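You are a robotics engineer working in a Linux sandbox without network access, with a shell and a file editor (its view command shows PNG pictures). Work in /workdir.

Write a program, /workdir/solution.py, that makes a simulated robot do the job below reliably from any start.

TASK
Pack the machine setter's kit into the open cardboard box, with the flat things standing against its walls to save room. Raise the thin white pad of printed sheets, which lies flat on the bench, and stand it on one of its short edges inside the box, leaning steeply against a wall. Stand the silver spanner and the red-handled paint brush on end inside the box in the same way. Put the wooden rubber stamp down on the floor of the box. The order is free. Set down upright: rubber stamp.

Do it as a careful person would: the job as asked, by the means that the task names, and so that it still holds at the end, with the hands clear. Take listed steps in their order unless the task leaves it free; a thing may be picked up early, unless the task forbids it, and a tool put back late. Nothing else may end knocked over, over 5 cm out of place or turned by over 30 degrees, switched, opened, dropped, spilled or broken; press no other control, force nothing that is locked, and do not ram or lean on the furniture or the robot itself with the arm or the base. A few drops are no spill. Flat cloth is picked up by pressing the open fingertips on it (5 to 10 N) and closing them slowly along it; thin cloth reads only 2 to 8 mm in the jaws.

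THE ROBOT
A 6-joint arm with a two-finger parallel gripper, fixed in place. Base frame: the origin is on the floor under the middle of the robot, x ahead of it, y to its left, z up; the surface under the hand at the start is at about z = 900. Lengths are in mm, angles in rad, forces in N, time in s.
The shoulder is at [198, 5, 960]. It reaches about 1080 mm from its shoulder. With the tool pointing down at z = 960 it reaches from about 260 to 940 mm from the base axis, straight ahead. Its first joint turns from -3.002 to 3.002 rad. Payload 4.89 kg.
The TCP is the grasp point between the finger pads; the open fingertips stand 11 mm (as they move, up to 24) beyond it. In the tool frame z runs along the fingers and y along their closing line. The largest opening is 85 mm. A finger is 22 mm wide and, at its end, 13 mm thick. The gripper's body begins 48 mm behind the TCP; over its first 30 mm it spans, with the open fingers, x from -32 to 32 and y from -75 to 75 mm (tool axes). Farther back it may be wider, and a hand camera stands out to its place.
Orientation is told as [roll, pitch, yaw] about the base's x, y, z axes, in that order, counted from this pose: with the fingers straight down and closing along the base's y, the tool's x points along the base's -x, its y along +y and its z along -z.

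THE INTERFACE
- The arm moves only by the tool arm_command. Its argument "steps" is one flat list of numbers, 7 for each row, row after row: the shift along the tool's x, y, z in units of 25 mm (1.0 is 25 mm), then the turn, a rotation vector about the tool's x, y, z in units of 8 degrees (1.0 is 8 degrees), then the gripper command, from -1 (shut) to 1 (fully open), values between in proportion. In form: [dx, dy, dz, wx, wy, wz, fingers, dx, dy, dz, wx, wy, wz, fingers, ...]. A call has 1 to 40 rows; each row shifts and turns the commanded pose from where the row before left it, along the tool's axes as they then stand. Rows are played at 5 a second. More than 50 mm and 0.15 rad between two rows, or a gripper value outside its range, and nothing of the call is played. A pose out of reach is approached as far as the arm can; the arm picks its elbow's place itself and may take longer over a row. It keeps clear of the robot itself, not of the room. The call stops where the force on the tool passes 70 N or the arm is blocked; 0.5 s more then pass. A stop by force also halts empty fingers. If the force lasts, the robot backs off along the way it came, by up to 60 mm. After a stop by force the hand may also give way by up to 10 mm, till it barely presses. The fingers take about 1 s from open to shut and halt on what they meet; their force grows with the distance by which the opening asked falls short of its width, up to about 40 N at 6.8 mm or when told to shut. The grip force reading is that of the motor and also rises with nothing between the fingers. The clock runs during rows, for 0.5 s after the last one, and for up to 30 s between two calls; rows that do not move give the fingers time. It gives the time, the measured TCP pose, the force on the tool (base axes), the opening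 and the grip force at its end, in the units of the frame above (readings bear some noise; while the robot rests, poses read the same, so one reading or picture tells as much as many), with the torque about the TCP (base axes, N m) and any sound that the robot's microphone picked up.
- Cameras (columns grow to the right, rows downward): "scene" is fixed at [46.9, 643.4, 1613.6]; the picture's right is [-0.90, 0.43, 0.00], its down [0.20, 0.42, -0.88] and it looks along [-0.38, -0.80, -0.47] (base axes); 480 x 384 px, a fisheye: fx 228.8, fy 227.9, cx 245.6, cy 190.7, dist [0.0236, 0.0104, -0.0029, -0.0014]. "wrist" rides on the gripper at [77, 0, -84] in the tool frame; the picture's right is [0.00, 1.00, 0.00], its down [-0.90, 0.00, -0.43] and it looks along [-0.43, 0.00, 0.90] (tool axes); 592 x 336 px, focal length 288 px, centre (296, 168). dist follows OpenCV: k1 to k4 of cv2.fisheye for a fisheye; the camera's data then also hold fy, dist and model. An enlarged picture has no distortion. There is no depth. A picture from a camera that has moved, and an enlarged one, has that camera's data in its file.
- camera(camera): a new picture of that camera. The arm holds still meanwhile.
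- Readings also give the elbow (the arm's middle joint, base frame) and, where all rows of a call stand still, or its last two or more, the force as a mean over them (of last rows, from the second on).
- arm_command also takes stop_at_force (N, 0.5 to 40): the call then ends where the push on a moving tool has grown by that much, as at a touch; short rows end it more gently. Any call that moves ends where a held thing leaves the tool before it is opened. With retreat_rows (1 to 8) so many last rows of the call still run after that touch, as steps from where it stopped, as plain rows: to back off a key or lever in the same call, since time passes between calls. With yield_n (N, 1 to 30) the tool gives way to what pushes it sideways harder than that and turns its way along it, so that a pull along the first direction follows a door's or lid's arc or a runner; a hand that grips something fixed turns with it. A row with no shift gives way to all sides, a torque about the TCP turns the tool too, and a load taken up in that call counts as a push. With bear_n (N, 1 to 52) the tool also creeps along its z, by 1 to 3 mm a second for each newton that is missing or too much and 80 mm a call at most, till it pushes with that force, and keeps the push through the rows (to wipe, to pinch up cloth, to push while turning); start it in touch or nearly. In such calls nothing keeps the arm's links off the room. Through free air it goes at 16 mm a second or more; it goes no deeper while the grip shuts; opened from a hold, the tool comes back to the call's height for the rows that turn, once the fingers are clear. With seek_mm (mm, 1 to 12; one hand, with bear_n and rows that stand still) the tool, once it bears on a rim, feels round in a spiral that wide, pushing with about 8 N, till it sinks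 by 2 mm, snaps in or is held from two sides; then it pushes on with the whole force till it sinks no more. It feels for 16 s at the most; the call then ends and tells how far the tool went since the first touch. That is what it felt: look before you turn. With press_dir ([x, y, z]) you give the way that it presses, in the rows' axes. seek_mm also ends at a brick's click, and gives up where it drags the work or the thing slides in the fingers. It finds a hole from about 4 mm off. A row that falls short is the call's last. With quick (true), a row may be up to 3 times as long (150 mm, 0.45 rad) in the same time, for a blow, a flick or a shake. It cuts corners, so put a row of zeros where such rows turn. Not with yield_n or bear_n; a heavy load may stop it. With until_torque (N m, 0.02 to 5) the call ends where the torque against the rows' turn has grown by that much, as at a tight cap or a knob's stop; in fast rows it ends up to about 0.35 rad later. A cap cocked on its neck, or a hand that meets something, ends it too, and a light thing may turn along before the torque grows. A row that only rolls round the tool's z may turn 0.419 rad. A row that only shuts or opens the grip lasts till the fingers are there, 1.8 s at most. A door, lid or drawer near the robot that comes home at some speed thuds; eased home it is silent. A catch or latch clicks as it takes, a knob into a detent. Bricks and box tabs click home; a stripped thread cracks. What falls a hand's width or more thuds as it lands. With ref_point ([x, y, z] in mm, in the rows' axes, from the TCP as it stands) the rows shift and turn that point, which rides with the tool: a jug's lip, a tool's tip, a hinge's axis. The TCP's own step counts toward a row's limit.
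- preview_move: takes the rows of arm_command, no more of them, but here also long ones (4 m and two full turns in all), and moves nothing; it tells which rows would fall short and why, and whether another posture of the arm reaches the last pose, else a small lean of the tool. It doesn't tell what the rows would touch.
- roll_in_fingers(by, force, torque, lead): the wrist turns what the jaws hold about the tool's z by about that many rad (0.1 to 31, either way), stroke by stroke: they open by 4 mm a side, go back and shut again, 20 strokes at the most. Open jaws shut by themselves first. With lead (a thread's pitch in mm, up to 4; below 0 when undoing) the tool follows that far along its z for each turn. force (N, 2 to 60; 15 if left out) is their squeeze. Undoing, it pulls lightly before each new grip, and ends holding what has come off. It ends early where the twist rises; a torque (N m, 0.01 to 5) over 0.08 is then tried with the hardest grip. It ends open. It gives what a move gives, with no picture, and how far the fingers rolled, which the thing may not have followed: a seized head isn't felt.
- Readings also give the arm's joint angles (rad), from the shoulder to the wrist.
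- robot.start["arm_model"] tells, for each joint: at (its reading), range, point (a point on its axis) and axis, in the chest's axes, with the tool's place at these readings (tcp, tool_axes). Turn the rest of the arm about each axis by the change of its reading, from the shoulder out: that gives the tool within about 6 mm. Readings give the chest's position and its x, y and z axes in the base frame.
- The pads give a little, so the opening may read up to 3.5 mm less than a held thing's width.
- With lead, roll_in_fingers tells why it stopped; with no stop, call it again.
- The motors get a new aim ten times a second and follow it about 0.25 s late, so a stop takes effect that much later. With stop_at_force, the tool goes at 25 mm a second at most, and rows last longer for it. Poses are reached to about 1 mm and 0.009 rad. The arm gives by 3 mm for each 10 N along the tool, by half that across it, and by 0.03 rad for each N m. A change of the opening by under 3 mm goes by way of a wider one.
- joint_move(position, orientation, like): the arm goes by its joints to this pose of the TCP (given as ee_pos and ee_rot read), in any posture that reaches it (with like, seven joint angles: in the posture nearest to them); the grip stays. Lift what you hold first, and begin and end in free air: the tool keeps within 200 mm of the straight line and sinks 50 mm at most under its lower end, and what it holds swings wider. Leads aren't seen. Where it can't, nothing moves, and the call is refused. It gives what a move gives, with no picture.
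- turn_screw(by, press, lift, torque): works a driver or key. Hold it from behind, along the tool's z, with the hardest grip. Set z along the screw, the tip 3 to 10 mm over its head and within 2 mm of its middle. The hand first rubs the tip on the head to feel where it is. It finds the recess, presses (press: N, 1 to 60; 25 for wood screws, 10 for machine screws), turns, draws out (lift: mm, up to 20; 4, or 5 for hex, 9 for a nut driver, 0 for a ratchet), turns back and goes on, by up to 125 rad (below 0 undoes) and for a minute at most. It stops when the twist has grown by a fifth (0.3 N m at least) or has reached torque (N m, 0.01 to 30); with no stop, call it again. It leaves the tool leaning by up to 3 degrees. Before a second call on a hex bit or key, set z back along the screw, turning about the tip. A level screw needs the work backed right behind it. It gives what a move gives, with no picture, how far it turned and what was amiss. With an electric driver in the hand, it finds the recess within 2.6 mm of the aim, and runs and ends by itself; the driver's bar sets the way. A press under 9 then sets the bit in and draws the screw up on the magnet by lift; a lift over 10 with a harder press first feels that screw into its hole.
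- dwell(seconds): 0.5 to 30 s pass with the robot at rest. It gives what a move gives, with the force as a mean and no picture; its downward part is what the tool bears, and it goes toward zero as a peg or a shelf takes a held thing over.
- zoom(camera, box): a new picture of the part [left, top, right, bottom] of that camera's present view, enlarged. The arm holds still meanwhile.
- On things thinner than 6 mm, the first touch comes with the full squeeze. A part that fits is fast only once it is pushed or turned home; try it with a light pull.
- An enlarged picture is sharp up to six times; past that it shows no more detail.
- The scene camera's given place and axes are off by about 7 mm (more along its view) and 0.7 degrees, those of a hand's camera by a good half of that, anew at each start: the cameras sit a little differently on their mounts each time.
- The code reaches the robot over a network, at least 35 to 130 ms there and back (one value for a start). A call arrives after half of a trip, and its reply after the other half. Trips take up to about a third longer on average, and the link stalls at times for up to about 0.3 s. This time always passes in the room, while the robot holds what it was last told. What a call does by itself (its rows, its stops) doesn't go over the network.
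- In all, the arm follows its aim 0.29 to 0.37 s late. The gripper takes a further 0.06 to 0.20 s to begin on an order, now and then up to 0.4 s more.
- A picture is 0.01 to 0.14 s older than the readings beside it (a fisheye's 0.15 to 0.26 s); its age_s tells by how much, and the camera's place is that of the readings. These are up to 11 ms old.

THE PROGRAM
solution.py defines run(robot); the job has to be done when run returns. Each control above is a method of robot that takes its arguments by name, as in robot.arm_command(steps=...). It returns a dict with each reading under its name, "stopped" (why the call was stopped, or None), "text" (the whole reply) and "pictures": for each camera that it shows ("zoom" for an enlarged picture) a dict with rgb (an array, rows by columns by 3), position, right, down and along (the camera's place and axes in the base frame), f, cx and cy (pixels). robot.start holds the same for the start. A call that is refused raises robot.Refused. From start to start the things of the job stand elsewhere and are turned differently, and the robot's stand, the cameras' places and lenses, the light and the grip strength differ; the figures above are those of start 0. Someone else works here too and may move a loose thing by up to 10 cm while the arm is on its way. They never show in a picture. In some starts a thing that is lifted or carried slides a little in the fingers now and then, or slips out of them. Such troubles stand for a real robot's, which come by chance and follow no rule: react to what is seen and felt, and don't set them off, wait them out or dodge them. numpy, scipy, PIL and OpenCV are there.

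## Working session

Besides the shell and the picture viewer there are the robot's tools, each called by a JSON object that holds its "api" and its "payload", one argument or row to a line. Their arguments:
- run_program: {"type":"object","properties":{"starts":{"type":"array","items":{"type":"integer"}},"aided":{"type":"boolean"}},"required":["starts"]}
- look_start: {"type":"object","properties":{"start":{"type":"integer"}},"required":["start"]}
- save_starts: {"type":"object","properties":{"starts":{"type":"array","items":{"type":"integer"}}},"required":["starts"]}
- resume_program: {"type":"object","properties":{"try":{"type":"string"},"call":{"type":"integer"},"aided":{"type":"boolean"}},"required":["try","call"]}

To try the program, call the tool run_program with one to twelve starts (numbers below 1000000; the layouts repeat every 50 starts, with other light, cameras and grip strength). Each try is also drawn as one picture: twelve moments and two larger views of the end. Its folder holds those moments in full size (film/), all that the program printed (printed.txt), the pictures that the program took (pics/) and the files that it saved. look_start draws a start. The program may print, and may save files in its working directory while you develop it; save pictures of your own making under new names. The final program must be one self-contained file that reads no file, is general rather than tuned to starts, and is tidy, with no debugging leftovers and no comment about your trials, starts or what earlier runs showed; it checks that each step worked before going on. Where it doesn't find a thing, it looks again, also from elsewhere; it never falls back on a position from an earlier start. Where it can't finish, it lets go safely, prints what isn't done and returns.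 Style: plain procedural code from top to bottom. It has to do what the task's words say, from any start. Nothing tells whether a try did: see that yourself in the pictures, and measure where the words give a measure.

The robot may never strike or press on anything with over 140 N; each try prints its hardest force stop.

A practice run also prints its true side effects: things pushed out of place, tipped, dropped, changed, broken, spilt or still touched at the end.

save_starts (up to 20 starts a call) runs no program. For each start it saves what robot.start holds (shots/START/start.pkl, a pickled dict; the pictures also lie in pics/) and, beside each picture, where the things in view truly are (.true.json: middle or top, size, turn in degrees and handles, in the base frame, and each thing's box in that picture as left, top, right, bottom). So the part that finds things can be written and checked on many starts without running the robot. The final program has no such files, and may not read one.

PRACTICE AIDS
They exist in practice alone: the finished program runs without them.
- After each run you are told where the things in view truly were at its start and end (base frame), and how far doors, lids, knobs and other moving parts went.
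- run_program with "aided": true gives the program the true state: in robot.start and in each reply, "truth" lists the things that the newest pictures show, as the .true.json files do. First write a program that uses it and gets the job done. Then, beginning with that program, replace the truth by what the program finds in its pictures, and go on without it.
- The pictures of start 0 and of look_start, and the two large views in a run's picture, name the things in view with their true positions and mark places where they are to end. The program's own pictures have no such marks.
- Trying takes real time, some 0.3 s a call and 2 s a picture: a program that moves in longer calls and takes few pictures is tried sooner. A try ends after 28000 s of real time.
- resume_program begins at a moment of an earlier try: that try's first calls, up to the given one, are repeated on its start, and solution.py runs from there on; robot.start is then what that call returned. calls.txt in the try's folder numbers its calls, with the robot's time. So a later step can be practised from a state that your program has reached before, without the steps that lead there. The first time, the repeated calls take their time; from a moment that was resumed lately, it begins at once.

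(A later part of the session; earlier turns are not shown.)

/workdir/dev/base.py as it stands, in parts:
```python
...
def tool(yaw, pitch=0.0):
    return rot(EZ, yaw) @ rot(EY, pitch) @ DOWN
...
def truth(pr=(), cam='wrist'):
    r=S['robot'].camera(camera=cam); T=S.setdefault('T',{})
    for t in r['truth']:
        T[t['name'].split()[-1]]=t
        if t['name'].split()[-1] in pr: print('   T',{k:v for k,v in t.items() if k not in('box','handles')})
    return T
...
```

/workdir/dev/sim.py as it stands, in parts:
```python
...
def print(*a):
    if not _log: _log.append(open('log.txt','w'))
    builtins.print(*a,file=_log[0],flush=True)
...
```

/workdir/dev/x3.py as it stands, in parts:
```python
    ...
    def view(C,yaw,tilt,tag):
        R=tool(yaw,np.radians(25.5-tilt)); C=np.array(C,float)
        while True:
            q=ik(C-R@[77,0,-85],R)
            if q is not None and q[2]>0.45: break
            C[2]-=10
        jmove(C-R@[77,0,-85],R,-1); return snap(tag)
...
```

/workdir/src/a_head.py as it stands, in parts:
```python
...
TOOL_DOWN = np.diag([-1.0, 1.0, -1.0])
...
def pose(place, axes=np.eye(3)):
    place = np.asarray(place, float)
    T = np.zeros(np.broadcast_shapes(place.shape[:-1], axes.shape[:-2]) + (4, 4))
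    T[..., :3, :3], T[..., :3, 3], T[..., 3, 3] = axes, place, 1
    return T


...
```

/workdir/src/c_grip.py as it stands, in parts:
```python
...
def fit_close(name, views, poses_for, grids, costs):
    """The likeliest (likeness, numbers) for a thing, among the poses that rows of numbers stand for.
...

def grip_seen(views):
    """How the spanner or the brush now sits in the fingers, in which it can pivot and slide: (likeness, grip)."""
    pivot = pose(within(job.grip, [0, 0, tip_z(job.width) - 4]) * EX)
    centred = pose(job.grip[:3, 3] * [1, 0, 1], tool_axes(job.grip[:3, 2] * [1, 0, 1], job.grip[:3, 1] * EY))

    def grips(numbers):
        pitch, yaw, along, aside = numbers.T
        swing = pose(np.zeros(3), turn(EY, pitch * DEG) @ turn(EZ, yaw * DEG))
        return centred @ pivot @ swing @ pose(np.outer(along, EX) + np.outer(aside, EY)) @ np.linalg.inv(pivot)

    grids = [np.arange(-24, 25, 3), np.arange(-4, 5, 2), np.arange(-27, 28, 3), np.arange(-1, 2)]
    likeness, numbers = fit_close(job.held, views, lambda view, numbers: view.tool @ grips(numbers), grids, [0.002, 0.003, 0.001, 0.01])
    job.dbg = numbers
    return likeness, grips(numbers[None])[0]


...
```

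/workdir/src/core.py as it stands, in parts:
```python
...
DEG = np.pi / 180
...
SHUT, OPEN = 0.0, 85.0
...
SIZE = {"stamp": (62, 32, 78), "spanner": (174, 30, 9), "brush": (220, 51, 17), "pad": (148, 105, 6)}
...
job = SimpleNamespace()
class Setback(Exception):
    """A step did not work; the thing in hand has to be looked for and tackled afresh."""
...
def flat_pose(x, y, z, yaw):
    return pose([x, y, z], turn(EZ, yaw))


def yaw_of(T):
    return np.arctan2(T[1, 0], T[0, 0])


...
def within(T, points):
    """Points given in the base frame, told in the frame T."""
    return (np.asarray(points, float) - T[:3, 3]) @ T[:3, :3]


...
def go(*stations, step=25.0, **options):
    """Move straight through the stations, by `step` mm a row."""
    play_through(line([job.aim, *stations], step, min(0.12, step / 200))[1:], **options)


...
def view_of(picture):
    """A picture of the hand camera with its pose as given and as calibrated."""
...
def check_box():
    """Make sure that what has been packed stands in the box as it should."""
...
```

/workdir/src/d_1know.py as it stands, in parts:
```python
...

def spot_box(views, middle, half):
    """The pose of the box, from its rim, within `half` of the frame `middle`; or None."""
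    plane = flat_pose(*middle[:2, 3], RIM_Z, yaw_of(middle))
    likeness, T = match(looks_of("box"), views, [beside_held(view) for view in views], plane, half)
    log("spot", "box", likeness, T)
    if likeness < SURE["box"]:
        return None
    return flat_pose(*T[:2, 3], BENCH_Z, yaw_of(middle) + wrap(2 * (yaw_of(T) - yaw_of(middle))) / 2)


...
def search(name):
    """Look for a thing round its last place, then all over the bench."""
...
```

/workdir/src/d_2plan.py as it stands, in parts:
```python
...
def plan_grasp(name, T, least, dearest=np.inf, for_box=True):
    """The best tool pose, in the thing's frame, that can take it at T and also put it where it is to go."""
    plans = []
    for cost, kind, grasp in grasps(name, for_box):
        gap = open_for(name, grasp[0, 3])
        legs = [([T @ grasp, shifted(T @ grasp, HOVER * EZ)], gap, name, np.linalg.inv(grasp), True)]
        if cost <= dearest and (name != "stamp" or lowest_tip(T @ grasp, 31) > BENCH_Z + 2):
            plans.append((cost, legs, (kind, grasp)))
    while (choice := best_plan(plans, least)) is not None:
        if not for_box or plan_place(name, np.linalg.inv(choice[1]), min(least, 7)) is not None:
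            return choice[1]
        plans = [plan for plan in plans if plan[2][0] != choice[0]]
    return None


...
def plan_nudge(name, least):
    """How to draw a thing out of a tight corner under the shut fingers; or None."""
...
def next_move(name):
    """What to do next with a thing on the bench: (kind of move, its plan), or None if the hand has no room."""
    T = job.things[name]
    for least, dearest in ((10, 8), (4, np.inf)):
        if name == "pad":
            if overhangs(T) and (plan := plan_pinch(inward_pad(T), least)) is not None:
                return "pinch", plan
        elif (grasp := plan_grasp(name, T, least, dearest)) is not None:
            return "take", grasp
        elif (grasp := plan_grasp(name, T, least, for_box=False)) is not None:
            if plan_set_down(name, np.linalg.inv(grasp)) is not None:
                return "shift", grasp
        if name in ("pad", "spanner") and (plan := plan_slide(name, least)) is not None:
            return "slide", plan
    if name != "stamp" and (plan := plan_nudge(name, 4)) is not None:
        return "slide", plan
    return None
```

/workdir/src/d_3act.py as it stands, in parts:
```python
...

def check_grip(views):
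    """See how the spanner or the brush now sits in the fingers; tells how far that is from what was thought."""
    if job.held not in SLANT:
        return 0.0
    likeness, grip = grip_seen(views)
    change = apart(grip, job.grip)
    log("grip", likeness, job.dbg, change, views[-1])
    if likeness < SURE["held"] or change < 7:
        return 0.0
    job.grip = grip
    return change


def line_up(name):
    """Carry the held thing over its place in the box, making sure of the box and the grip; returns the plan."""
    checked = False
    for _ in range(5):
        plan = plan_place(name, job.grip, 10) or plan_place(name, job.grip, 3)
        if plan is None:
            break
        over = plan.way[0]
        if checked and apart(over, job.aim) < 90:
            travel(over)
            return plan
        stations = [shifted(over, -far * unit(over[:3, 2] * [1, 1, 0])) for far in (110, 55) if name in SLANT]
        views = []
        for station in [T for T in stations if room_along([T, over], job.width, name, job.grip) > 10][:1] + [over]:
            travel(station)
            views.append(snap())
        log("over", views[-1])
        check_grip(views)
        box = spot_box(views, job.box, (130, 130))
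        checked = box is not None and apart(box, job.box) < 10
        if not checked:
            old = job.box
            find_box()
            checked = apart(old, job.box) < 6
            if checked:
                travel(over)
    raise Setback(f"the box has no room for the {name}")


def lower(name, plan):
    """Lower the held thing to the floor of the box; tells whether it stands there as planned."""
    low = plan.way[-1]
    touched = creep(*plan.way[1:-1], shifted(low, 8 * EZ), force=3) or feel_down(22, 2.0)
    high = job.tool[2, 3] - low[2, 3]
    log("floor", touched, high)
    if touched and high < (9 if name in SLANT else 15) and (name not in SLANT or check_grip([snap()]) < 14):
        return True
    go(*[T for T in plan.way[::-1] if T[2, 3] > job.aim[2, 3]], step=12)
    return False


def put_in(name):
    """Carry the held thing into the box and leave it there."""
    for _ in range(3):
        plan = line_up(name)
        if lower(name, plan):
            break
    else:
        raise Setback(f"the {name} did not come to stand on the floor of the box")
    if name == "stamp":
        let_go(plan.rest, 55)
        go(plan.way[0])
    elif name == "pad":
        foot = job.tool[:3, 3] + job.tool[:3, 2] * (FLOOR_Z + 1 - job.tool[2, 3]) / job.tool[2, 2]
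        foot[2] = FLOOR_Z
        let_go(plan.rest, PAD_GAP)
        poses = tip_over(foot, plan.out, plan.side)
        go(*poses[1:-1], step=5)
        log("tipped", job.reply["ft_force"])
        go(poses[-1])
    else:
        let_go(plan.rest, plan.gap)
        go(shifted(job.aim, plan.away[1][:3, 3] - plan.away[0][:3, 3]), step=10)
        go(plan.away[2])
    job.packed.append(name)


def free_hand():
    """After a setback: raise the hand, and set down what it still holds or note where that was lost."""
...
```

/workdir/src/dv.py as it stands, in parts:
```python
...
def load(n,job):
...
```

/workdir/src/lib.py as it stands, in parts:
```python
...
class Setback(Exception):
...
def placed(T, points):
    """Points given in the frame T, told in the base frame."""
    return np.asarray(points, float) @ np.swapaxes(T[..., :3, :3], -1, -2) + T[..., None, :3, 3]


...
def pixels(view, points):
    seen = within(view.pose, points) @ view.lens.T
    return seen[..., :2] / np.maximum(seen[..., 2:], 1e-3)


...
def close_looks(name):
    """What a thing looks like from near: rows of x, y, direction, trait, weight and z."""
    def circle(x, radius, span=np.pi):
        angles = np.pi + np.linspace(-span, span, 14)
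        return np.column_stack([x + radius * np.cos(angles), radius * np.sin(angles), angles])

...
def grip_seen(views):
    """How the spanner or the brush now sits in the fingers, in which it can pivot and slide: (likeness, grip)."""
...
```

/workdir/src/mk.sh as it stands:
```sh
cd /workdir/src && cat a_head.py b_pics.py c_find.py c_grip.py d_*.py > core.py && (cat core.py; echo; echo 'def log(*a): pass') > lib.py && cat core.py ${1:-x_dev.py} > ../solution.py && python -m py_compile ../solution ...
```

View /workdir/tmp.png

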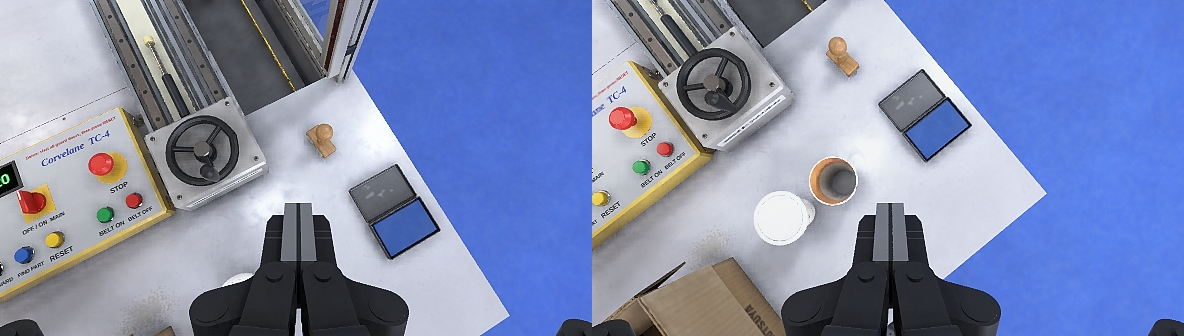

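```bash
cd /workdir/src && python - <<'EOF'
def edit(f,*pairs):
    s=open(f).read()
    for a,b in pairs:
        assert a in s,(f,a)
        s=s.replace(a,b)
    open(f,'w').write(s)
edit('d_2plan.py',
('for least, dearest in ((10, 8), (4, np.inf)):','for least, dearest in ((10, 8), (4, np.inf), (-3, np.inf)):'),
('''    if name != "stamp" and (plan := plan_nudge(name, 4)) is not None:
        return "slide", plan
''','''        if name != "stamp" and least < 10 and (plan := plan_nudge(name, least)) is not None:
            return "slide", plan
'''),
('min(least, 7))','np.clip(least, 4, 7))'))
edit('d_3act.py',
('''        raise Setback(f"the {name} did not come to stand on the floor of the box")
''','''        raise Setback(f"the {name} did not come to stand on the floor of the box")
    job.packed.append(name)
'''),
('''        go(plan.away[2])
    job.packed.append(name)
''','''        go(plan.away[2])
'''),
('''                put_in(name)
                job.gap = OPEN
                check_box()
            except Setback as setback:
                log("setback", name, str(setback))
                free_hand()
''','''                put_in(name)
            except Setback as setback:
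                log("setback", name, str(setback))
                free_hand()
            if name in job.packed:
                job.gap = OPEN
                check_box()
'''))
EOF
cat > x_dev.py <<'EOF'


# ---- development wrapper
import pickle, time, traceback
NAMES={"pad of moulding recipe sheets":"pad","open cardboard box":"box","carton":"floor","spanner":"spanner","paint brush":"brush","rubber stamp":"stamp"}
DEV=SimpleNamespace(views=[],truth={},lines=[],others={},n=0,t0=0,ev=[],rest={})
def tp(t): return np.array(t.get('centre',t.get('top')),float)
def take_truth(truth,where):
    tr={}
    for t in truth or []:
        k=NAMES.get(t['name'])
        if k:
            old=DEV.truth.get(k); DEV.truth[k]=t; tr[k]=t
            if old is not None and k!=job.held and k!='floor' and np.linalg.norm(tp(t)-tp(old))>2.5: log('MOVED',k,tp(old),old.get('yaw'),'->',tp(t),t.get('yaw'),'tilt',t.get('tilt'),where)
        else:
            L=DEV.others.setdefault(t['name'],[]); p=tp(t) if ('centre' in t or 'top' in t) else None
            if p is not None and all(np.linalg.norm(p-q)>4 for q in L):
                if job.reply['t']>60 and L: log('OTHER',t['name'],p,'tilt',t.get('tilt'),'nearest',min(np.linalg.norm(p-q) for q in L),where)
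                L.append(p)
    return tr
def snap():
    r=job.robot.camera(camera="wrist"); v=view_of(r["pictures"]["wrist"]); v.truth=r.get('truth'); v.width=job.width
    v.n=len(DEV.views); DEV.views.append(v); v.held=job.held; v.grip=getattr(job,'grip',None); v.box=getattr(job,'box',None); v.things=dict(job.things); v.packed=list(job.packed)
    v.tr=take_truth(v.truth,f'pic{v.n}')
    return v
def fmt(a):
    if isinstance(a,SimpleNamespace):
        s=f'pic{a.n} w={a.width}'
        t=a.tr.get(a.held)
        if t:
            T=a.tool@a.grip; tl=np.degrees(np.arccos(T[2,2]))
            s+=f" inhand {within(a.tool,tp(t)).round(1)} model {a.grip[:3,3].round(1)} tilt {t.get('tilt')} model {tl:.0f}"
        return s
    if isinstance(a,np.ndarray): return str(a.round(1)) if a.shape!=(4,4) else f'[{a[0,3]:.1f} {a[1,3]:.1f} {a[2,3]:.1f} y{np.degrees(yaw_of(a)):.1f}]'
    if isinstance(a,(float,np.floating)): return f'{a:.2f}'
    return str(a)
def log(*a):
    s=' '.join(fmt(x) for x in a)
    if a[0] in('spot','inbox') and a[3] is not None:
        t=DEV.truth.get('floor' if a[1]=='box' else a[1]); m=180 if a[1] in('box','stamp') else 360
        if t: s+=f" err {within(flat_pose(*tp(t),t['yaw']*DEG),a[3][:3,3])[:2].round(1)} {(np.degrees(yaw_of(a[3]))-t['yaw']+m/2)%m-m/2:.1f} tilt {t.get('tilt')}"
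        s+=f' pic{len(DEV.views)-1}'
    if a[0]=='held': DEV.t0=job.reply['t']
    if a[0] in('move','over','setback'): s+=f' call{DEV.n}'; pickle.dump(state(),open(f'state{DEV.n}.pkl','wb'))
    DEV.lines.append(f"{job.reply['t']:6.1f} {s}")
class Spy:
    def __init__(s,r): s.r=r; s.start=r.start; s.Refused=r.Refused
    def __getattr__(s,k):
        def f(**kw):
            DEV.n+=1; r=getattr(s.r,k)(**kw)
            if k=='arm_command':
                st=r.get('stopped'); snd=[v for kk,v in r.items() if 'sound' in kk and v]
                if 'out of reach' in r['text']: st=r['text'][:200]
                if (st and not('stop_at_force' in kw and 'as was asked' in st)) or snd:
                    DEV.lines.append(f"{r['t']:6.1f} call{DEV.n} STOP {str(st)[:110]} {snd} rows {len(kw['steps'])//7} p {r['ee_pos']} w {r['grip_width']} held {job.held} since {r['t']-DEV.t0:.1f}")
            return r
        return f
def state(): return {k:v for k,v in job.__dict__.items() if k not in('robot','reply','dbg')}
def packed_view(v):
    d=dict(v.__dict__); d['rgb']=cv2.imencode('.jpg',v.rgb,[cv2.IMWRITE_JPEG_QUALITY,97,cv2.IMWRITE_JPEG_SAMPLING_FACTOR,cv2.IMWRITE_JPEG_SAMPLING_FACTOR_444])[1]; d['free']=cv2.imencode('.png',v.free)[1]
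    return SimpleNamespace(**d)
_run=run
def run(robot):
    t0=time.process_time(); robot=Spy(robot)
    try: _run(robot)
    except Exception: log('CRASH',traceback.format_exc())
    log('cpu',time.process_time()-t0)
    end={k:(t.get('tilt'),t.get('foot_top_z')) for k,t in DEV.truth.items() if k in SIZE}
    log('TRUE',end)
    open('log.txt','w').write('\n'.join(DEV.lines)+'\n')
    pickle.dump(dict(views=[packed_view(v) for v in DEV.views],job=state()),open('dump.pkl','wb'))
    for l in DEV.lines:
        if 'CRASH' in l or 'setback' in l: print(l[-200:])
    print(len(job.packed),'packed')
EOF
cat >> dv.py <<'EOF'
def dump(r):
    import glob
    f=sorted(glob.glob(f'/workdir/runs/{r}/dump.pkl')+glob.glob(f'/workdir/runs/*_start{r}/dump.pkl'))[-1]
    d=pickle.load(open(f,'rb'))
    for v in d['views']:
        if v.rgb.ndim<3: v.rgb=cv2.imdecode(v.rgb,1); v.free=cv2.imdecode(v.free,0)
    return d
EOF
cat > v5.py <<'EOF'
from dv import *
rows=[]
for spec in sys.argv[1:]:
    r,ns=spec.split(':'); d=dump(r); ns=ns.split(','); k=0.62 if len(ns)>2 else 1.0
    rows.append(np.hstack([cv2.resize(d['views'][int(n)].rgb,None,fx=k,fy=k,interpolation=cv2.INTER_AREA) for n in ns]))
w=max(r.shape[1] for r in rows)
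cv2.imwrite('/workdir/tmp.png',np.vstack([np.pad(r,((0,0),(0,w-r.shape[1]),(0,0))) for r in rows])[...,::-1])
EOF
sh mk.sh; python t7.py 17; python -m pyflakes core.py 2>/dev/null | grep -v "'log'"
```

```text
17 stamp (434.0, -591.0, -173) shift (8, 42, 'up') (100.0, -458.0, 60) take (0, 30, 'up') place [-20.   0.] 4.7
17 brush (291.0, 473.0, 18) take (-77, 42, 'up') place [ 42. -70.] 0.3
17 spanner (129.0, 785.0, 122) take (-57, 47, 'up') place [104.  -0.] 0.5
17 pad (59.0, 349.0, 178) slide 72.0 (0, 0, 'up') 2 (26.0, 347.0, -180) pinch  place [-107.    0.] 1.0
```

{"api": "run_program", "payload": {
  "starts": [10,2],
  "aided": true
}}

```text
start 10: the program ran to its end; ended at 462 s after 171 calls; force stops 0; side effects: none; picture: runs/021_start10/film.png
truly, at the start (base frame, mm): pad of moulding recipe sheets middle [441.0, 452.0, 903.0], turned 105.0 degrees; open cardboard box middle [543.0, -3.0, 1000.0], turned 0.0 degrees; spanner middle [495.0, 773.0, 904.0], turned -67.0 degrees; paint brush middle [658.0, 489.0, 908.0], turned -66.0 degrees; rubber stamp middle [447.0, -474.0, 939.0], turned -120.0 degrees; carton top [541.0, 0.0, 906.0], turned 0.0 degrees
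truly, at the end (base frame, mm): pad of moulding recipe sheets middle [542.0, 81.0, 978.0], turned 90.0 degrees; open cardboard box middle [543.0, 0.0, 1000.0], turned 0.0 degrees; spanner middle [435.0, 3.0, 991.0], turned -4.0 degrees; paint brush middle [641.0, 1.0, 1013.0], turned -179.0 degrees; rubber stamp middle [542.0, 5.0, 945.0], turned -179.0 degrees; plastic cup middle [706.0, 220.0, 953.0], turned -105.0 degrees
truly, parts that move: tester ram slides from 0 (shut) to 58 (open) mm: 0 at the start, 0 to 0 on the way, 0 at the end; green test key slides from 0 (shut) to 3 (open) mm: -0 at the start, -0 to -0 on the way, -0 at the end; kitchen scale tare button slides from 0 (shut) to 2 (open) mm: -0 at the start, -0 to -0 on the way, -0 at the end; feed handwheel turns from 0 (shut) to 360 (open) degrees: -0 at the start, -0 to -0 on the way, -0 at the end; yellow reset key slides from 0 (shut) to 3 (open) mm: -0 at the start, -0 to -0 on the way, -0 at the end; blue find part key slides from 0 (shut) to 3 (open) mm: -0 at the start, -0 to -0 on the way, -0 at the end; black forward key slides from 0 (shut) to 3 (open) mm: -0 at the start, -0 to -0 on the way, -0 at the end; green belt on key slides from 0 (shut) to 3 (open) mm: -0 at the start, -0 to -0 on the way, -0 at the end
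4 packed

start 2: the program ran to its end; ended at 691 s after 319 calls; force stops 0; side effects: none; picture: runs/021_start2/film.png
truly, at the start (base frame, mm): pad of moulding recipe sheets middle [432.0, 195.0, 903.0], turned 62.0 degrees; open cardboard box middle [542.0, -59.0, 1000.0], turned -165.0 degrees; spanner middle [424.0, 726.0, 904.0], turned 62.0 degrees; paint brush middle [630.0, 607.0, 908.0], turned 10.0 degrees; rubber stamp middle [528.0, -596.0, 939.0], turned -150.0 degrees; carton top [545.0, -61.0, 906.0], turned -165.0 degrees
truly, at the end (base frame, mm): pad of moulding recipe sheets middle [520.0, 19.0, 978.0], turned -75.0 degrees; open cardboard box middle [541.0, -53.0, 1000.0], turned -165.0 degrees; paint brush middle [645.0, -30.0, 1014.0], turned -166.0 degrees; rubber stamp middle [543.0, -57.0, 945.0], turned -167.0 degrees
truly, parts that move: yellow reset key slides from 0 (shut) to 3 (open) mm: -0 at the start, -0 to -0 on the way, -0 at the end; blue find part key slides from 0 (shut) to 3 (open) mm: -0 at the start, -0 to -0 on the way, -0 at the end; black forward key slides from 0 (shut) to 3 (open) mm: -0 at the start, -0 to -0 on the way, -0 at the end; tester ram slides from 0 (shut) to 58 (open) mm: 0 at the start, 0 to 0 on the way, 0 at the end; kitchen scale tare button slides from 0 (shut) to 2 (open) mm: -0 at the start, -0 to -0 on the way, -0 at the end; green test key slides from 0 (shut) to 3 (open) mm: -0 at the start, -0 to -0 on the way, -0 at the end; blue air valve turns from 0 (shut) to 90 (open) degrees: 0 at the start, 0 to 0 on the way, 0 at the end; feed handwheel turns from 0 (shut) to 360 (open) degrees: -0 at the start, -0 to -0 on the way, -0 at the end
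 165.4 setback brush the brush slipped out of the fingers call65
 215.5 setback brush the brush slipped out of the fingers call85
 268.9 setback brush the brush was not found call123
 316.3 setback brush the brush was not found call158
 352.2 setback spanner the spanner slipped out of the fingers call169
 475.2 setback pad the pad slipped out of the fingers call214
 636.6 setback brush the brush was not found call283
 685.2 setback brush the brush was not found call318
3 packed
```

```bash
cd /workdir; tail -n +6 runs/021_start10/log.txt | cut -c1-200; echo; tail -n +6 runs/021_start2/log.txt | cut -c1-200
```

```text
  75.8 spot box 0.96 [540.5 2.0 1100.0 y-180.0] err [-0.5  2. ] 0.0 tilt None pic16
  75.8 move stamp take call34
  81.1 spot stamp 0.88 [445.8 -474.1 939.0 y59.1] err [ 0.6 -1. ] -0.9 tilt 0 pic17
  89.7 shut 31.40 34.00
  89.7 held stamp
  99.0 over pic18 w=31.4 inhand [-0.   0.5 19.9] model [-0.6 -0.2 19.9] tilt 0 model 0 call43
  99.0 spot box 0.87 [491.9 0.6 1100.0 y0.7] err [-49.1   0.6] 0.7 tilt None pic18
 104.0 spot box 0.95 [540.8 2.0 1100.0 y0.2] err [-0.2  2. ] 0.2 tilt None pic19
 124.0 floor True -0.10
 134.0 MOVED stamp [ 540.  -42. 1307.] -89.00 -> [542.   2. 945.] -179.00 tilt 0 pic20
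 134.0 spot box 0.98 [540.3 1.4 1100.0 y-179.8] err [-0.7  1.4] 0.2 tilt None pic20
 134.0 inbox stamp 0.63 [540.7 3.4 945.0 y0.2] err [ 1.2 -1.4] -0.8 tilt 0 pic20
 134.0 move brush take call54
 142.2 OTHER cup lid [921. 270. 904.] tilt 0 nearest 585.85 pic21
 142.2 spot brush 0.80 [657.6 490.5 908.5 y-65.9] err [-1.5  0.2] 0.1 tilt 0 pic21
 148.9 touch 0.22
 153.2 shut 31.00 28.68
 153.2 held brush
 166.9 over pic23 w=31.0 inhand [41.2 -1.6 74.9] model [48.3 -1.3 65.8] tilt 84 model 76 call67
 166.9 grip 0.65 [ 7.9  0.9  0.  -0.7] 23.37 pic23 w=31.0 inhand [41.2 -1.6 74.9] model [48.3 -1.3 65.8] tilt 84 model 76
 166.9 spot box 0.59 [572.5 1.0 1100.0 y0.2] err [31.5  1. ] 0.2 tilt None pic23
 173.0 spot box 0.95 [540.0 0.1 1100.0 y0.3] err [-1.   0.1] 0.3 tilt None pic24
 192.5 floor True 0.91
 192.5 grip 0.67 [-1.8  0.5 -2.4 -0.5] 6.38 pic25 w=31.0 inhand [41.  -1.6 74.5] model [41.7 -0.3 72.3] tilt 76 model 76
 202.8 MOVED brush [ 638.   -2. 1014.] -179.00 -> [ 641.   -2. 1013.] -179.00 tilt 75 pic26
 202.8 spot box 0.96 [540.1 0.4 1100.0 y-0.0] err [-0.9  0.4] -0.0 tilt None pic26
 202.8 inbox stamp 0.56 [540.5 3.1 945.0 y0.7] err [ 1.5 -1.2] -0.3 tilt 0 pic26
 202.8 inbox brush 0.52 [640.5 -0.5 1014.2 y-180.0] err [ 0.5 -1.5] -1.0 tilt 75 pic26
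 202.8 move spanner shift call80
 211.1 spot spanner 0.75 [495.5 773.4 904.5 y-67.2] err [-0.1  0.6] -0.2 tilt 1 pic27
 218.2 touch 0.19
 222.2 shut 14.00 12.60
 222.2 held spanner
 240.4 move spanner take call95
 247.4 MOVED spanner [495. 773. 904.] -67.00 -> [530. 689. 904.] -30.00 tilt 1 pic28
 247.4 spot spanner 0.74 [529.8 688.8 904.5 y-30.3] err [-0.1 -0.3] -0.3 tilt 1 pic28
 254.1 touch 0.18
 258.1 shut 12.90 12.60
 258.1 held spanner
 279.0 over pic30 w=12.9 inhand [21.7 -0.2 57.1] model [23.3 -0.3 55.9] tilt 78 model 76 call109
 279.0 grip 0.61 [ 1.7  0.4 -0.8  0.2] 4.69 pic30 w=12.9 inhand [21.7 -0.2 57.1] model [23.3 -0.3 55.9] tilt 78 model 76
 279.0 spot box 0.79 [540.6 1.0 1100.0 y179.6] err [-0.4  1. ] -0.4 tilt None pic30
 294.9 floor True 0.64
 294.9 grip 0.58 [ -4.4   0.7 -13.9   0. ] 22.08 pic31 w=12.9 inhand [21.   0.2 57.3] model [23.3 -0.3 55.9] tilt 78 model 76
 304.7 over pic33 w=12.9 inhand [21.3  0.  57.2] model [15.3 -0.4 44.1] tilt 83 model 76 call119
 304.7 grip 0.56 [ 6.2  0.5 13.1  0.1] 24.41 pic33 w=12.9 inhand [21.3  0.  57.2] model [15.3 -0.4 44.1] tilt 83 model 76
 304.7 spot box 0.78 [541.3 2.0 1100.0 y0.9] err [0.3 2. ] 0.9 tilt None pic33
 321.7 floor True 0.56
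 321.7 grip 0.56 [ -6.6   0.8 -13.7   0. ] 25.83 pic34 w=12.9 inhand [21.5  0.1 57.4] model [21.7 -0.5 56.1] tilt 76 model 76
 331.6 over pic36 w=12.9 inhand [21.3 -0.4 57.5] model [15.  -0.4 43.5] tilt 83 model 76 call129
 331.6 grip 0.56 [ 6.6  0.5 13.7  0.2] 25.83 pic36 w=12.9 inhand [21.3 -0.4 57.5] model [15.  -0.4 43.5] tilt 83 model 76
 331.6 spot box 0.76 [540.6 2.0 1100.0 y0.5] err [-0.4  2. ] 0.5 tilt None pic36
 348.5 floor True 0.43
 348.5 grip 0.58 [-0.2  0.3 -0.2  0.5] 0.75 pic37 w=12.9 inhand [22.  -0.8 57. ] model [21.9 -0.6 56.1] tilt 76 model 76
 358.7 spot box 0.96 [541.0 1.7 1100.0 y-0.1] err [0.  1.7] -0.1 tilt None pic38
 358.7 inbox stamp 0.63 [541.4 3.7 945.0 y-0.2] err [ 0.5 -1.7] -1.2 tilt 0 pic38
 358.7 inbox brush 0.52 [641.5 0.2 1014.2 y-179.6] err [-0.5 -2.2] -0.6 tilt 75 pic38
 358.7 inbox spanner 0.59 [436.5 0.0 992.1 y0.2] err [1.5 1.1] 2.2 tilt 76 pic38
 358.7 move pad slide call139
 366.0 spot pad 0.89 [441.6 452.3 903.0 y105.3] err [ 0.2 -0.7] 0.3 tilt 0 pic39
 372.7 touch 0.06
 381.3 call147 STOP stopped in row 1: the held thing left the tool; the commanded pose is now the measured one [] rows 1 p [404.3, 441.8, 923.7] w 72.1 held None since 123.2
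 384.7 MOVED pad [441. 452. 903.] 105.00 -> [407. 444. 903.] 178.00 tilt 0 pic40
 384.7 spot pad 0.94 [407.1 445.3 903.0 y177.4] err [-0.  -1.3] -0.6 tilt 0 pic40
 384.7 move pad pinch call150
 389.8 prepinch pic41 w=43.9
 409.6 shut 6.00 6
 409.6 held pad
 424.7 over pic42 w=6.0 inhand [-2.2 -0.3 75.5] model [ 0.   0.  73.5] tilt 70 model 70 call159
 424.7 spot box 0.95 [582.7 1.5 1100.0 y0.7] err [41.7  1.5] 0.7 tilt None pic42
 429.6 spot box 0.94 [540.5 1.0 1100.0 y-179.6] err [-0.5  1. ] 0.4 tilt None pic43
 449.5 floor True 1.80
 456.5 tipped [0.1, -0.2, 0.2]
 462.2 MOVED pad [ 542.   32. 1252.] 91.00 -> [542.  81. 978.] 90.00 tilt 106 pic44
 462.2 MOVED box [ 543.   -3. 1000.] 0.00 -> [ 543.    0. 1000.] 0.00 tilt 0 pic44
 462.2 MOVED spanner [435.  -1. 991.] -2.00 -> [435.   3. 991.] -4.00 tilt 76 pic44
 462.2 MOVED brush [ 641.   -2. 1013.] -179.00 -> [6.410e+02 1.000e+00 1.013e+03] -179.00 tilt 75 pic44
 462.2 MOVED stamp [542.   2. 945.] -179.00 -> [542.   5. 945.] -179.00 tilt 0 pic44
 462.2 spot box 0.97 [539.5 4.7 1100.0 y-0.1] err [-1.5  4.7] -0.1 tilt None pic44
 462.2 inbox stamp 0.59 [539.9 6.2 945.0 y0.1] err [ 2.1 -1.3] -0.9 tilt 0 pic44
 462.2 inbox brush 0.54 [640.7 2.4 1014.0 y-179.3] err [ 0.2 -1.4] -0.3 tilt 75 pic44
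 462.2 inbox spanner 0.60 [435.4 3.5 992.4 y-1.8] err [0.3 0.5] 2.2 tilt 76 pic44
 462.2 inbox pad 0.70 [540.3 85.9 977.9 y-89.6] err [4.9 1.7] -179.6 tilt 106 pic44
 462.2 END ['stamp', 'brush', 'spanner', 'pad']
 462.2 cpu 60.35
 462.2 TRUE {'pad': (106, [906.0, 1050.0]), 'spanner': (76, [905.0, 1076.0]), 'brush': (75, [904.0, 1122.0]), 'stamp': (0, [906.0, 984.0])}

  77.3 spot box 0.90 [545.9 -60.4 1100.0 y-164.8] err [-1.  -0.4] 0.2 tilt None pic16
  77.3 move stamp take call34
  83.5 spot stamp 0.87 [529.3 -596.3 939.0 y32.0] err [-1.   0.9] 2.0 tilt 0 pic17
  92.4 shut 31.20 34.00
  92.4 held stamp
 102.1 over pic18 w=31.2 inhand [-0.9  0.1 20.2] model [ 0.3  0.5 20.4] tilt 0 model 0 call43
 102.1 spot box 0.90 [500.0 -74.6 1100.0 y15.6] err [47.   1.5] 0.6 tilt None pic18
 107.2 spot box 0.89 [546.1 -61.7 1100.0 y14.7] err [-0.9  0.9] -0.3 tilt None pic19
 126.8 floor True -0.10
 136.7 MOVED stamp [ 556. -103. 1305.] -77.00 -> [545. -62. 945.] -167.00 tilt 0 pic20
 136.7 spot box 0.92 [547.1 -61.8 1100.0 y14.6] err [-1.8  1.3] -0.4 tilt None pic20
 136.7 inbox stamp 0.63 [546.4 -62.2 945.0 y13.6] err [-1.3  0.5] 0.6 tilt 0 pic20
 136.7 move brush take call54
 148.8 OTHER plastic cup [770. 940. 996.] tilt 0 nearest 767.93 pic21
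 148.8 spot brush 0.87 [630.6 607.2 908.5 y8.8] err [0.7 0.1] -1.2 tilt 0 pic21
 155.5 touch 0.03
 160.0 shut 30.50 28.68
 160.0 held brush
 165.4 call65 STOP stopped in row 6: the held thing left the tool; the commanded pose is now the measured one [] rows 40 p [528.1, 484.2, 1029.2] w 0.0 held brush since 5.4
 165.4 setback brush the brush slipped out of the fingers call65
 171.4 MOVED brush [630. 607. 908.] 10.00 -> [579. 459. 908.] 16.00 tilt 179 pic22
 171.4 spot brush 0.92 [582.3 459.4 908.5 y16.1] err [ 3.3 -0.5] 0.1 tilt 179 pic22
 171.4 move brush take call69
 175.2 spot brush 0.86 [578.6 460.1 908.5 y15.3] err [-0.1  1.1] -0.7 tilt 179 pic23
 181.8 touch 0.20
 186.2 shut 30.50 28.68
 186.2 held brush
 202.7 over pic25 w=30.5 inhand [19.6  3.4 83. ] model [46.2  2.9 64.5] tilt 82 model 76 call83
 202.7 grip 0.58 [25.5 -2.6 -4.8 -1.4] 72.40 pic25 w=30.5 inhand [19.6  3.4 83. ] model [46.2  2.9 64.5] tilt 82 model 76
 202.7 spot box 0.56 [546.0 -60.9 1100.0 y-164.4] err [-1.   0.2] 0.6 tilt None pic25
 215.5 setback brush the brush slipped out of the fingers call85
 216.5 call86 STOP stopped in row 3: the held thing left the tool; the commanded pose is now the measured one [] rows 5 p [646.5, -36.3, 1132.6] w 0.0 held brush since 30.3
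 223.5 MOVED brush [ 667.  -29. 1239.] 30.00 -> [ 646.  -35. 1014.] -166.00 tilt 103 pic26
 223.5 spot brush 0.23 [859.6 -115.5 908.5 y150.6] err [-187.8  129.8] -43.4 tilt 103 pic26
 268.9 spot brush 0.28 [811.7 469.1 908.5 y148.8] err [-282.7 -449.1] -45.2 tilt 103 pic42
 268.9 setback brush the brush was not found call123
 279.4 spot brush 0.25 [793.8 -259.6 908.5 y-73.4] err [-89.1 253.6] 92.6 tilt 103 pic43
 316.3 spot brush 0.26 [807.7 471.5 908.5 y144.0] err [-279.4 -452.4] -50.0 tilt 103 pic59
 316.3 setback brush the brush was not found call158
 323.0 move spanner shift call159
 338.0 spot spanner 0.84 [425.9 728.1 904.5 y61.8] err [ 2.7 -0.7] -0.2 tilt 1 pic60
 345.0 touch -0.08
 348.6 shut 13.20 12.60
 348.6 held spanner
 352.2 call169 STOP stopped in row 5: the held thing left the tool; the commanded pose is now the measured one [] rows 5 p [427.5, 728.4, 995.1] w 0.1 held spanner since 3.6
 352.2 setback spanner the spanner slipped out of the fingers call169
 359.8 MOVED spanner [424. 726. 904.] 62.00 -> [447. 720. 904.] 71.00 tilt 179 pic61
 359.8 spot spanner 0.77 [447.9 721.1 904.5 y70.9] err [ 1.3 -0.5] -0.1 tilt 179 pic61
 359.8 move spanner take call173
 363.9 spot spanner 0.79 [449.0 723.5 904.5 y73.0] err [ 4.  -0.8] 2.0 tilt 179 pic62
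 370.9 touch 0.12
 375.4 shut 12.80 12.60
 375.4 held spanner
 389.9 over pic64 w=12.8 inhand [20.5  0.2 53.4] model [23.1 -0.4 55.7] tilt 103 model 76 call186
 389.9 grip 0.50 [-0.4 -0.4 -2.5  0. ] 3.55 pic64 w=12.8 inhand [20.5  0.2 53.4] model [23.1 -0.4 55.7] tilt 103 model 76
 389.9 spot box 0.83 [548.0 -60.6 1100.0 y15.4] err [-3.   0.4] 0.4 tilt None pic64
 407.0 floor True -4.00
 407.0 grip 0.56 [-1.2 -0.4 -4.6  0.1] 6.83 pic65 w=12.8 inhand [19.7  0.6 53.5] model [23.1 -0.4 55.7] tilt 103 model 76
 417.1 spot box 0.90 [547.1 -60.1 1100.0 y15.3] err [-2.3 -0.3] 0.3 tilt None pic66
 417.1 inbox stamp 0.65 [546.2 -61.2 945.0 y12.4] err [-1.4 -0.5] -0.6 tilt 0 pic66
 417.1 inbox spanner 0.52 [447.5 -88.4 991.9 y15.4] err [3.8 0.7] 0.4 tilt 105 pic66
 417.1 move pad slide call196
 423.2 spot pad 0.95 [433.4 195.5 903.0 y62.7] err [ 1.1 -1. ] 0.7 tilt 0 pic67
 430.0 touch 0.15
 437.8 call204 STOP stopped in row 1: the held thing left the tool; the commanded pose is now the measured one [] rows 1 p [357.5, 296.8, 925.0] w 71.9 held None since 62.4
 441.2 MOVED pad [432. 195. 903.] 62.00 -> [359. 297. 903.] 0.00 tilt 0 pic68
 441.2 spot pad 0.90 [360.8 297.9 903.0 y-0.8] err [1.8 0.9] -0.8 tilt 0 pic68
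 441.2 move pad pinch call207
 444.8 prepinch pic69 w=44.1
 464.4 shut 6.10 6
 464.4 held pad
 475.2 call214 STOP stopped in row 18: the held thing left the tool; the commanded pose is now the measured one [] rows 32 p [531.1, 213.5, 1304.3] w 0.0 held pad since 10.8
 475.2 setback pad the pad slipped out of the fingers call214
 482.2 MOVED pad [359. 297. 903.] 0.00 -> [588. 161. 903.] 55.00 tilt 0 pic70
 482.2 OTHER plastic cup [696. 175. 953.] tilt 0 nearest 11.40 pic70
 482.2 OTHER cup lid [900. 228. 904.] tilt 0 nearest 585.85 pic70
 482.2 spot pad 0.94 [588.4 161.2 903.0 y54.6] err [ 0.4 -0.2] -0.4 tilt 0 pic70
 482.2 move pad slide call218
 490.8 spot pad 0.70 [589.6 161.5 903.0 y53.9] err [ 1.3 -1. ] -1.1 tilt 0 pic71
 497.5 touch -0.16
 506.2 call226 STOP stopped in row 1: the held thing left the tool; the commanded pose is now the measured one [] rows 1 p [357.3, 298.6, 930.0] w 72.2 held None since 41.8
 509.6 MOVED pad [588. 161. 903.] 55.00 -> [357. 297. 903.] 2.00 tilt 0 pic72
 509.6 spot pad 0.88 [356.6 296.7 903.0 y0.9] err [-0.4 -0.3] -1.1 tilt 0 pic72
 509.6 move pad pinch call229
 517.5 prepinch pic73 w=44.2
 532.3 shut 6.00 6
 532.3 held pad
 548.3 over pic74 w=6.0 inhand [ 3.7  0.2 76.4] model [ 0.   0.  73.5] tilt 70 model 70 call237
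 548.3 spot box 0.92 [591.7 -49.8 1100.0 y15.4] err [-48.    1.3] 0.4 tilt None pic74
 553.8 spot box 0.86 [546.8 -62.4 1100.0 y15.1] err [-1.3  1.8] 0.1 tilt None pic75
 572.6 floor True 12.60
 580.5 tipped [0.0, 0.5, -0.7]
 586.5 MOVED pad [ 539.  -36. 1252.] -74.00 -> [520.  19. 978.] -75.00 tilt 106 pic76
 586.5 MOVED box [ 542.  -59. 1000.] -165.00 -> [ 541.  -53. 1000.] -165.00 tilt 0 pic76
 586.5 MOVED spanner [444. -90. 991.] 15.00 -> [443. -85. 991.] 16.00 tilt 105 pic76
 586.5 MOVED brush [ 646.  -35. 1014.] -166.00 -> [ 645.  -30. 1014.] -166.00 tilt 103 pic76
 586.5 MOVED stamp [545. -62. 945.] -167.00 -> [543. -57. 945.] -167.00 tilt 0 pic76
 586.5 spot box 0.89 [544.2 -56.1 1100.0 y14.5] err [-0.5 -4.9] -0.5 tilt None pic76
 586.5 inbox stamp 0.60 [544.2 -57.7 945.0 y11.5] err [-1.   0.9] -1.5 tilt 0 pic76
 586.5 inbox spanner 0.54 [445.0 -85.4 992.1 y16.1] err [ 1.8 -0.9] 0.1 tilt 105 pic76
 586.5 inbox pad 0.61 [521.6 19.5 978.4 y-74.8] err [-0.   1.7] 0.2 tilt 106 pic76
 590.7 spot brush 0.20 [829.0 -4.4 908.5 y-178.4] err [-184.7   19.7] -12.4 tilt 103 pic77
 636.6 spot brush 0.28 [811.5 470.0 908.5 y146.5] err [-282.5 -444.9] -47.5 tilt 103 pic93
 636.6 setback brush the brush was not found call283
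 647.5 spot brush 0.25 [826.7 -252.1 908.5 y-92.0] err [-122.6  259.4] 74.0 tilt 103 pic94
 685.2 spot brush 0.27 [814.6 461.1 908.5 y-179.0] err [-283.4 -435.5] -13.0 tilt 103 pic110
 685.2 setback brush the brush was not found call318
 691.0 END ['stamp', 'spanner', 'pad']
 691.0 cpu 89.18
 691.0 TRUE {'pad': (106, [906.0, 1050.0]), 'spanner': (105, [905.0, 1076.0]), 'brush': (103, [905.0, 1123.0]), 'stamp': (0, [906.0, 984.0])}
```

```bash
cd /workdir/src; cat > v7.py <<'EOF'
from dv import *
from lib import *
rows=[]
for spec in sys.argv[1:]:
    r,ns=spec.split(':'); d=dump(r); job.__dict__.update(d['job']); row=[]
    for n in ns.split(','):
        v=d['views'][int(n)]; job.held,job.grip,job.width=v.held,v.grip,v.width
        s,g=grip_seen([v]); im=cv2.resize(v.rgb[:,196:396],None,fx=2,fy=2,interpolation=cv2.INTER_CUBIC); im=np.clip(im*(1.6 if im.mean()<70 else 1),0,255).astype(np.uint8)
        lk=close_looks(v.held)
        for G,c in ((v.grip,(0,255,0)),(g,(0,255,255))):
            for p in pixels(v,placed(v.tool@G,lk[:,[0,1,5]]))[::2]: cv2.circle(im,(int((p[0]-196+.25)*2),int((p[1]+.25)*2)),1,c,-1)
        print(n,round(s,2),job.dbg.round(1)); row.append(im)
    rows.append(np.hstack(row))
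cv2.imwrite('/workdir/tmp.png',np.hstack(rows)[...,::-1])
EOF
python v7.py 10:30,31 2:25,65
```

```text
30 0.56 [ 1.4  0.4 -1.1  0.2]
31 0.58 [ -4.4   0.7 -13.9   0. ]
25 0.6 [25.6 -2.6 -4.3 -1.3]
65 0.56 [-1.2 -0.5 -4.6  0.2]
```

View /workdir/tmp.png

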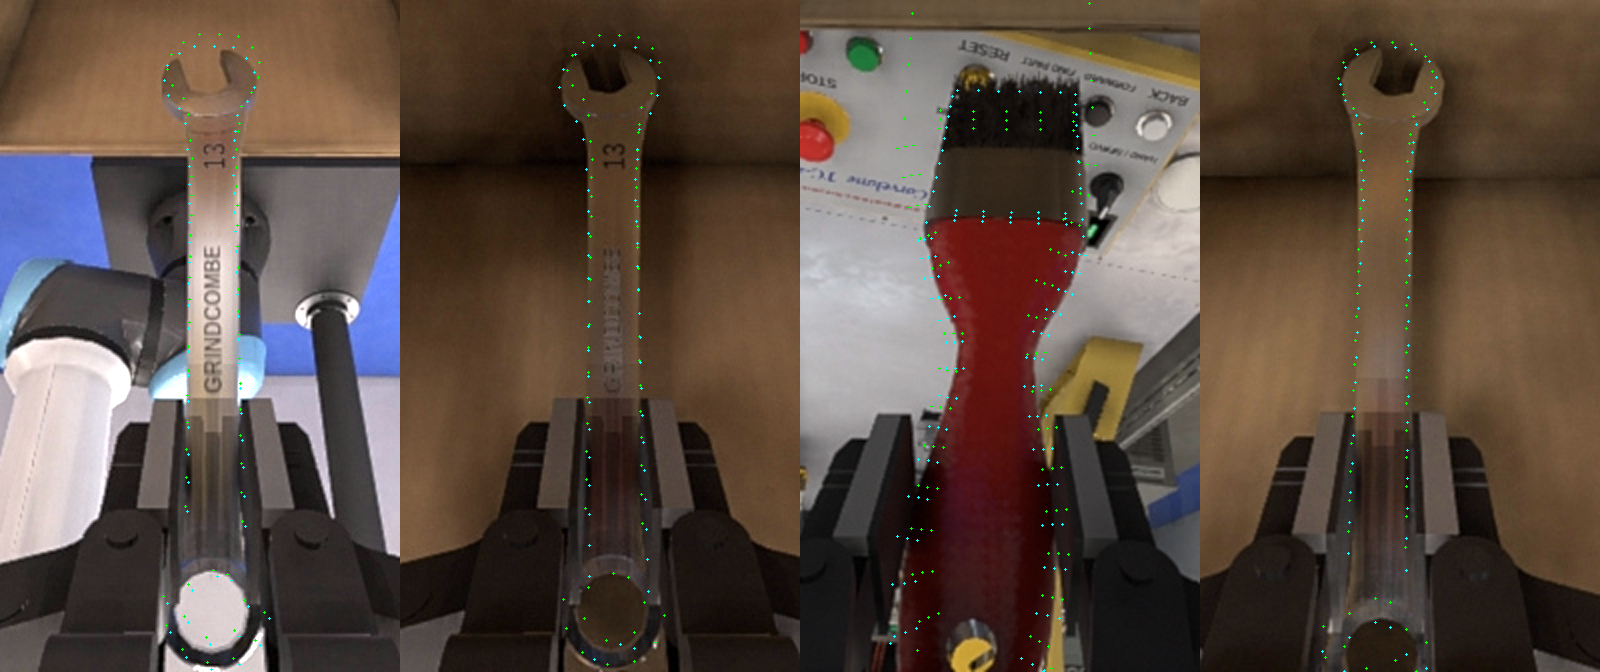

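```bash
cd /workdir/src && cat > ed.py <<'EOF'
def edit(f,*pairs):
    s=open('/workdir/src/'+f).read()
    for a,b in pairs:
        if isinstance(a,tuple): a=s[s.index(a[0]):s.index(a[1],s.index(a[0]))] if a[1] else s[s.index(a[0]):]
        assert s.count(a)==1,(f,s.count(a),a)
        s=s.replace(a,b)
    open('/workdir/src/'+f,'w').write(s)
EOF
python - <<'EOF'
from ed import edit
edit('c_grip.py',('def grip_seen(views):','def grip_seen(views, doubt):'),
('''    likeness, numbers = fit_close(job.held, views, lambda view, numbers: view.tool @ grips(numbers), grids, [0.002, 0.003, 0.001, 0.01])''',
'''    costs = doubt * np.array([0.002, 0.003, 0.001, 0.01])
    likeness, numbers = fit_close(job.held, views, lambda view, numbers: view.tool @ grips(numbers), grids, costs)'''),
('np.arange(-24, 25, 3), np.arange(-4, 5, 2)','np.arange(-24, 37, 3), np.arange(-4, 5, 2)'))
edit('d_1know.py',('def spot_box(views, middle, half):','def spot_box(views, middle, half, bonus=0.0):'),
('for view in views], plane, half)','for view in views], plane, half, bonus)'))
edit('d_3act.py',('def check_grip(views):','def check_grip(views, doubt=1):'),('grip_seen(views)','grip_seen(views, doubt)'),
('check_grip([snap()])','check_grip([snap()], 3)'),('spot_box(views, job.box, (130, 130))','spot_box(views, job.box, (130, 130), 0.12)'))
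edit('x_dev.py',('''            return r
        return f''','''                t=[t for t in r.get('truth') or [] if job.held and NAMES.get(t['name'])==job.held]
                if t:
                    p=within(pose(r['ee_pos'],Rotation.from_euler("xyz",r["ee_rot"]).as_matrix()@TOOL_DOWN),tp(t[0]))
                    old=DEV.rest.get(DEV.t0,job.grip[:3,3] if 0 else p); DEV.rest[DEV.t0]=p
                    if np.linalg.norm(p-old)>2.5: DEV.lines.append(f"{r['t']:6.1f} call{DEV.n} SLIP {job.held} {old.round(1)} -> {p.round(1)} w {r['grip_width']} tilt {t[0]['tilt']} since {r['t']-DEV.t0:.1f} z {r['ee_pos'][2]}")
            return r
        return f'''))
EOF
sed -i 's/grip_seen(\[v\])/grip_seen([v],3)/' v7.py; sh mk.sh; python v7.py 10:31,25,37 2:25,65
cat > st.py <<'EOF'
import sys,glob,re
for a in sys.argv[1:]:
  for f in sorted(glob.glob(f'/workdir/runs/{a}*/log.txt'),key=lambda f:(f[14:17],int(re.search(r'start(\d+)',f)[1]))):
    L=open(f).read().splitlines(); out=[]
    for l in L:
        l=l.strip(); w=l.split()
        if len(w)<2: continue
        if 'STOP' in l and 'held None' in l and 'left the tool' in l: continue
        if 'STOP' in l or 'SLIP' in l or 'setback' in l or 'CRASH' in l: out.append(re.sub(r'stopped in row \d+: |; the commanded pose is now the measured one \[\]','',l)[:170])
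        elif w[1]=='floor' and (w[2]!='True' or abs(float(w[3]))>7): out.append(l)
        elif w[1]=='touch' and abs(float(w[2]))>2: out.append(l)
        elif w[1]=='shut' and abs(float(w[2])-float(w[3]))>4: out.append(l)
        elif w[1]=='inbox' and float(w[3])<0.4: out.append(l)
        elif w[1]=='grip' and (float(re.search(r'\] ([\d.]+)',l)[1])>9 or float(w[2])<0.35): out.append(l)
        elif w[1]=='spot' and (m:=re.search(r'err \[\s*(\S+)\s+(\S+?)\s*\] (\S+)',l)) and (max(abs(float(m[1])),abs(float(m[2])))>8 or (abs(float(m[3]))>8 and w[2] not in('stamp','pad'))) and float(w[3])>0.4 or w[1]=='spot' and float(w[3])<0.55: out.append(l)
    moves=' '.join(l.split()[2][:2]+':'+l.split()[3][:2] for l in L if ' move ' in l)
    print(f.split('/')[3],L[-1].split()[0],moves,re.sub(r"[{}'(),\[\]]|\.0",'',L[-1].split('TRUE')[1]))
    for o in out: print('    ',o)
EOF
```

```text
31 0.57 [ 1.7  0.4 -0.6  0.1]
25 0.66 [ 0.  -0.2 -0.4  0. ]
37 0.57 [-0.1  0.5 -0.2  0.1]
25 0.45 [25.6 -2.9 -4.1 -0.9]
65 0.54 [-0.8 -0.4 -4.4  0. ]
```

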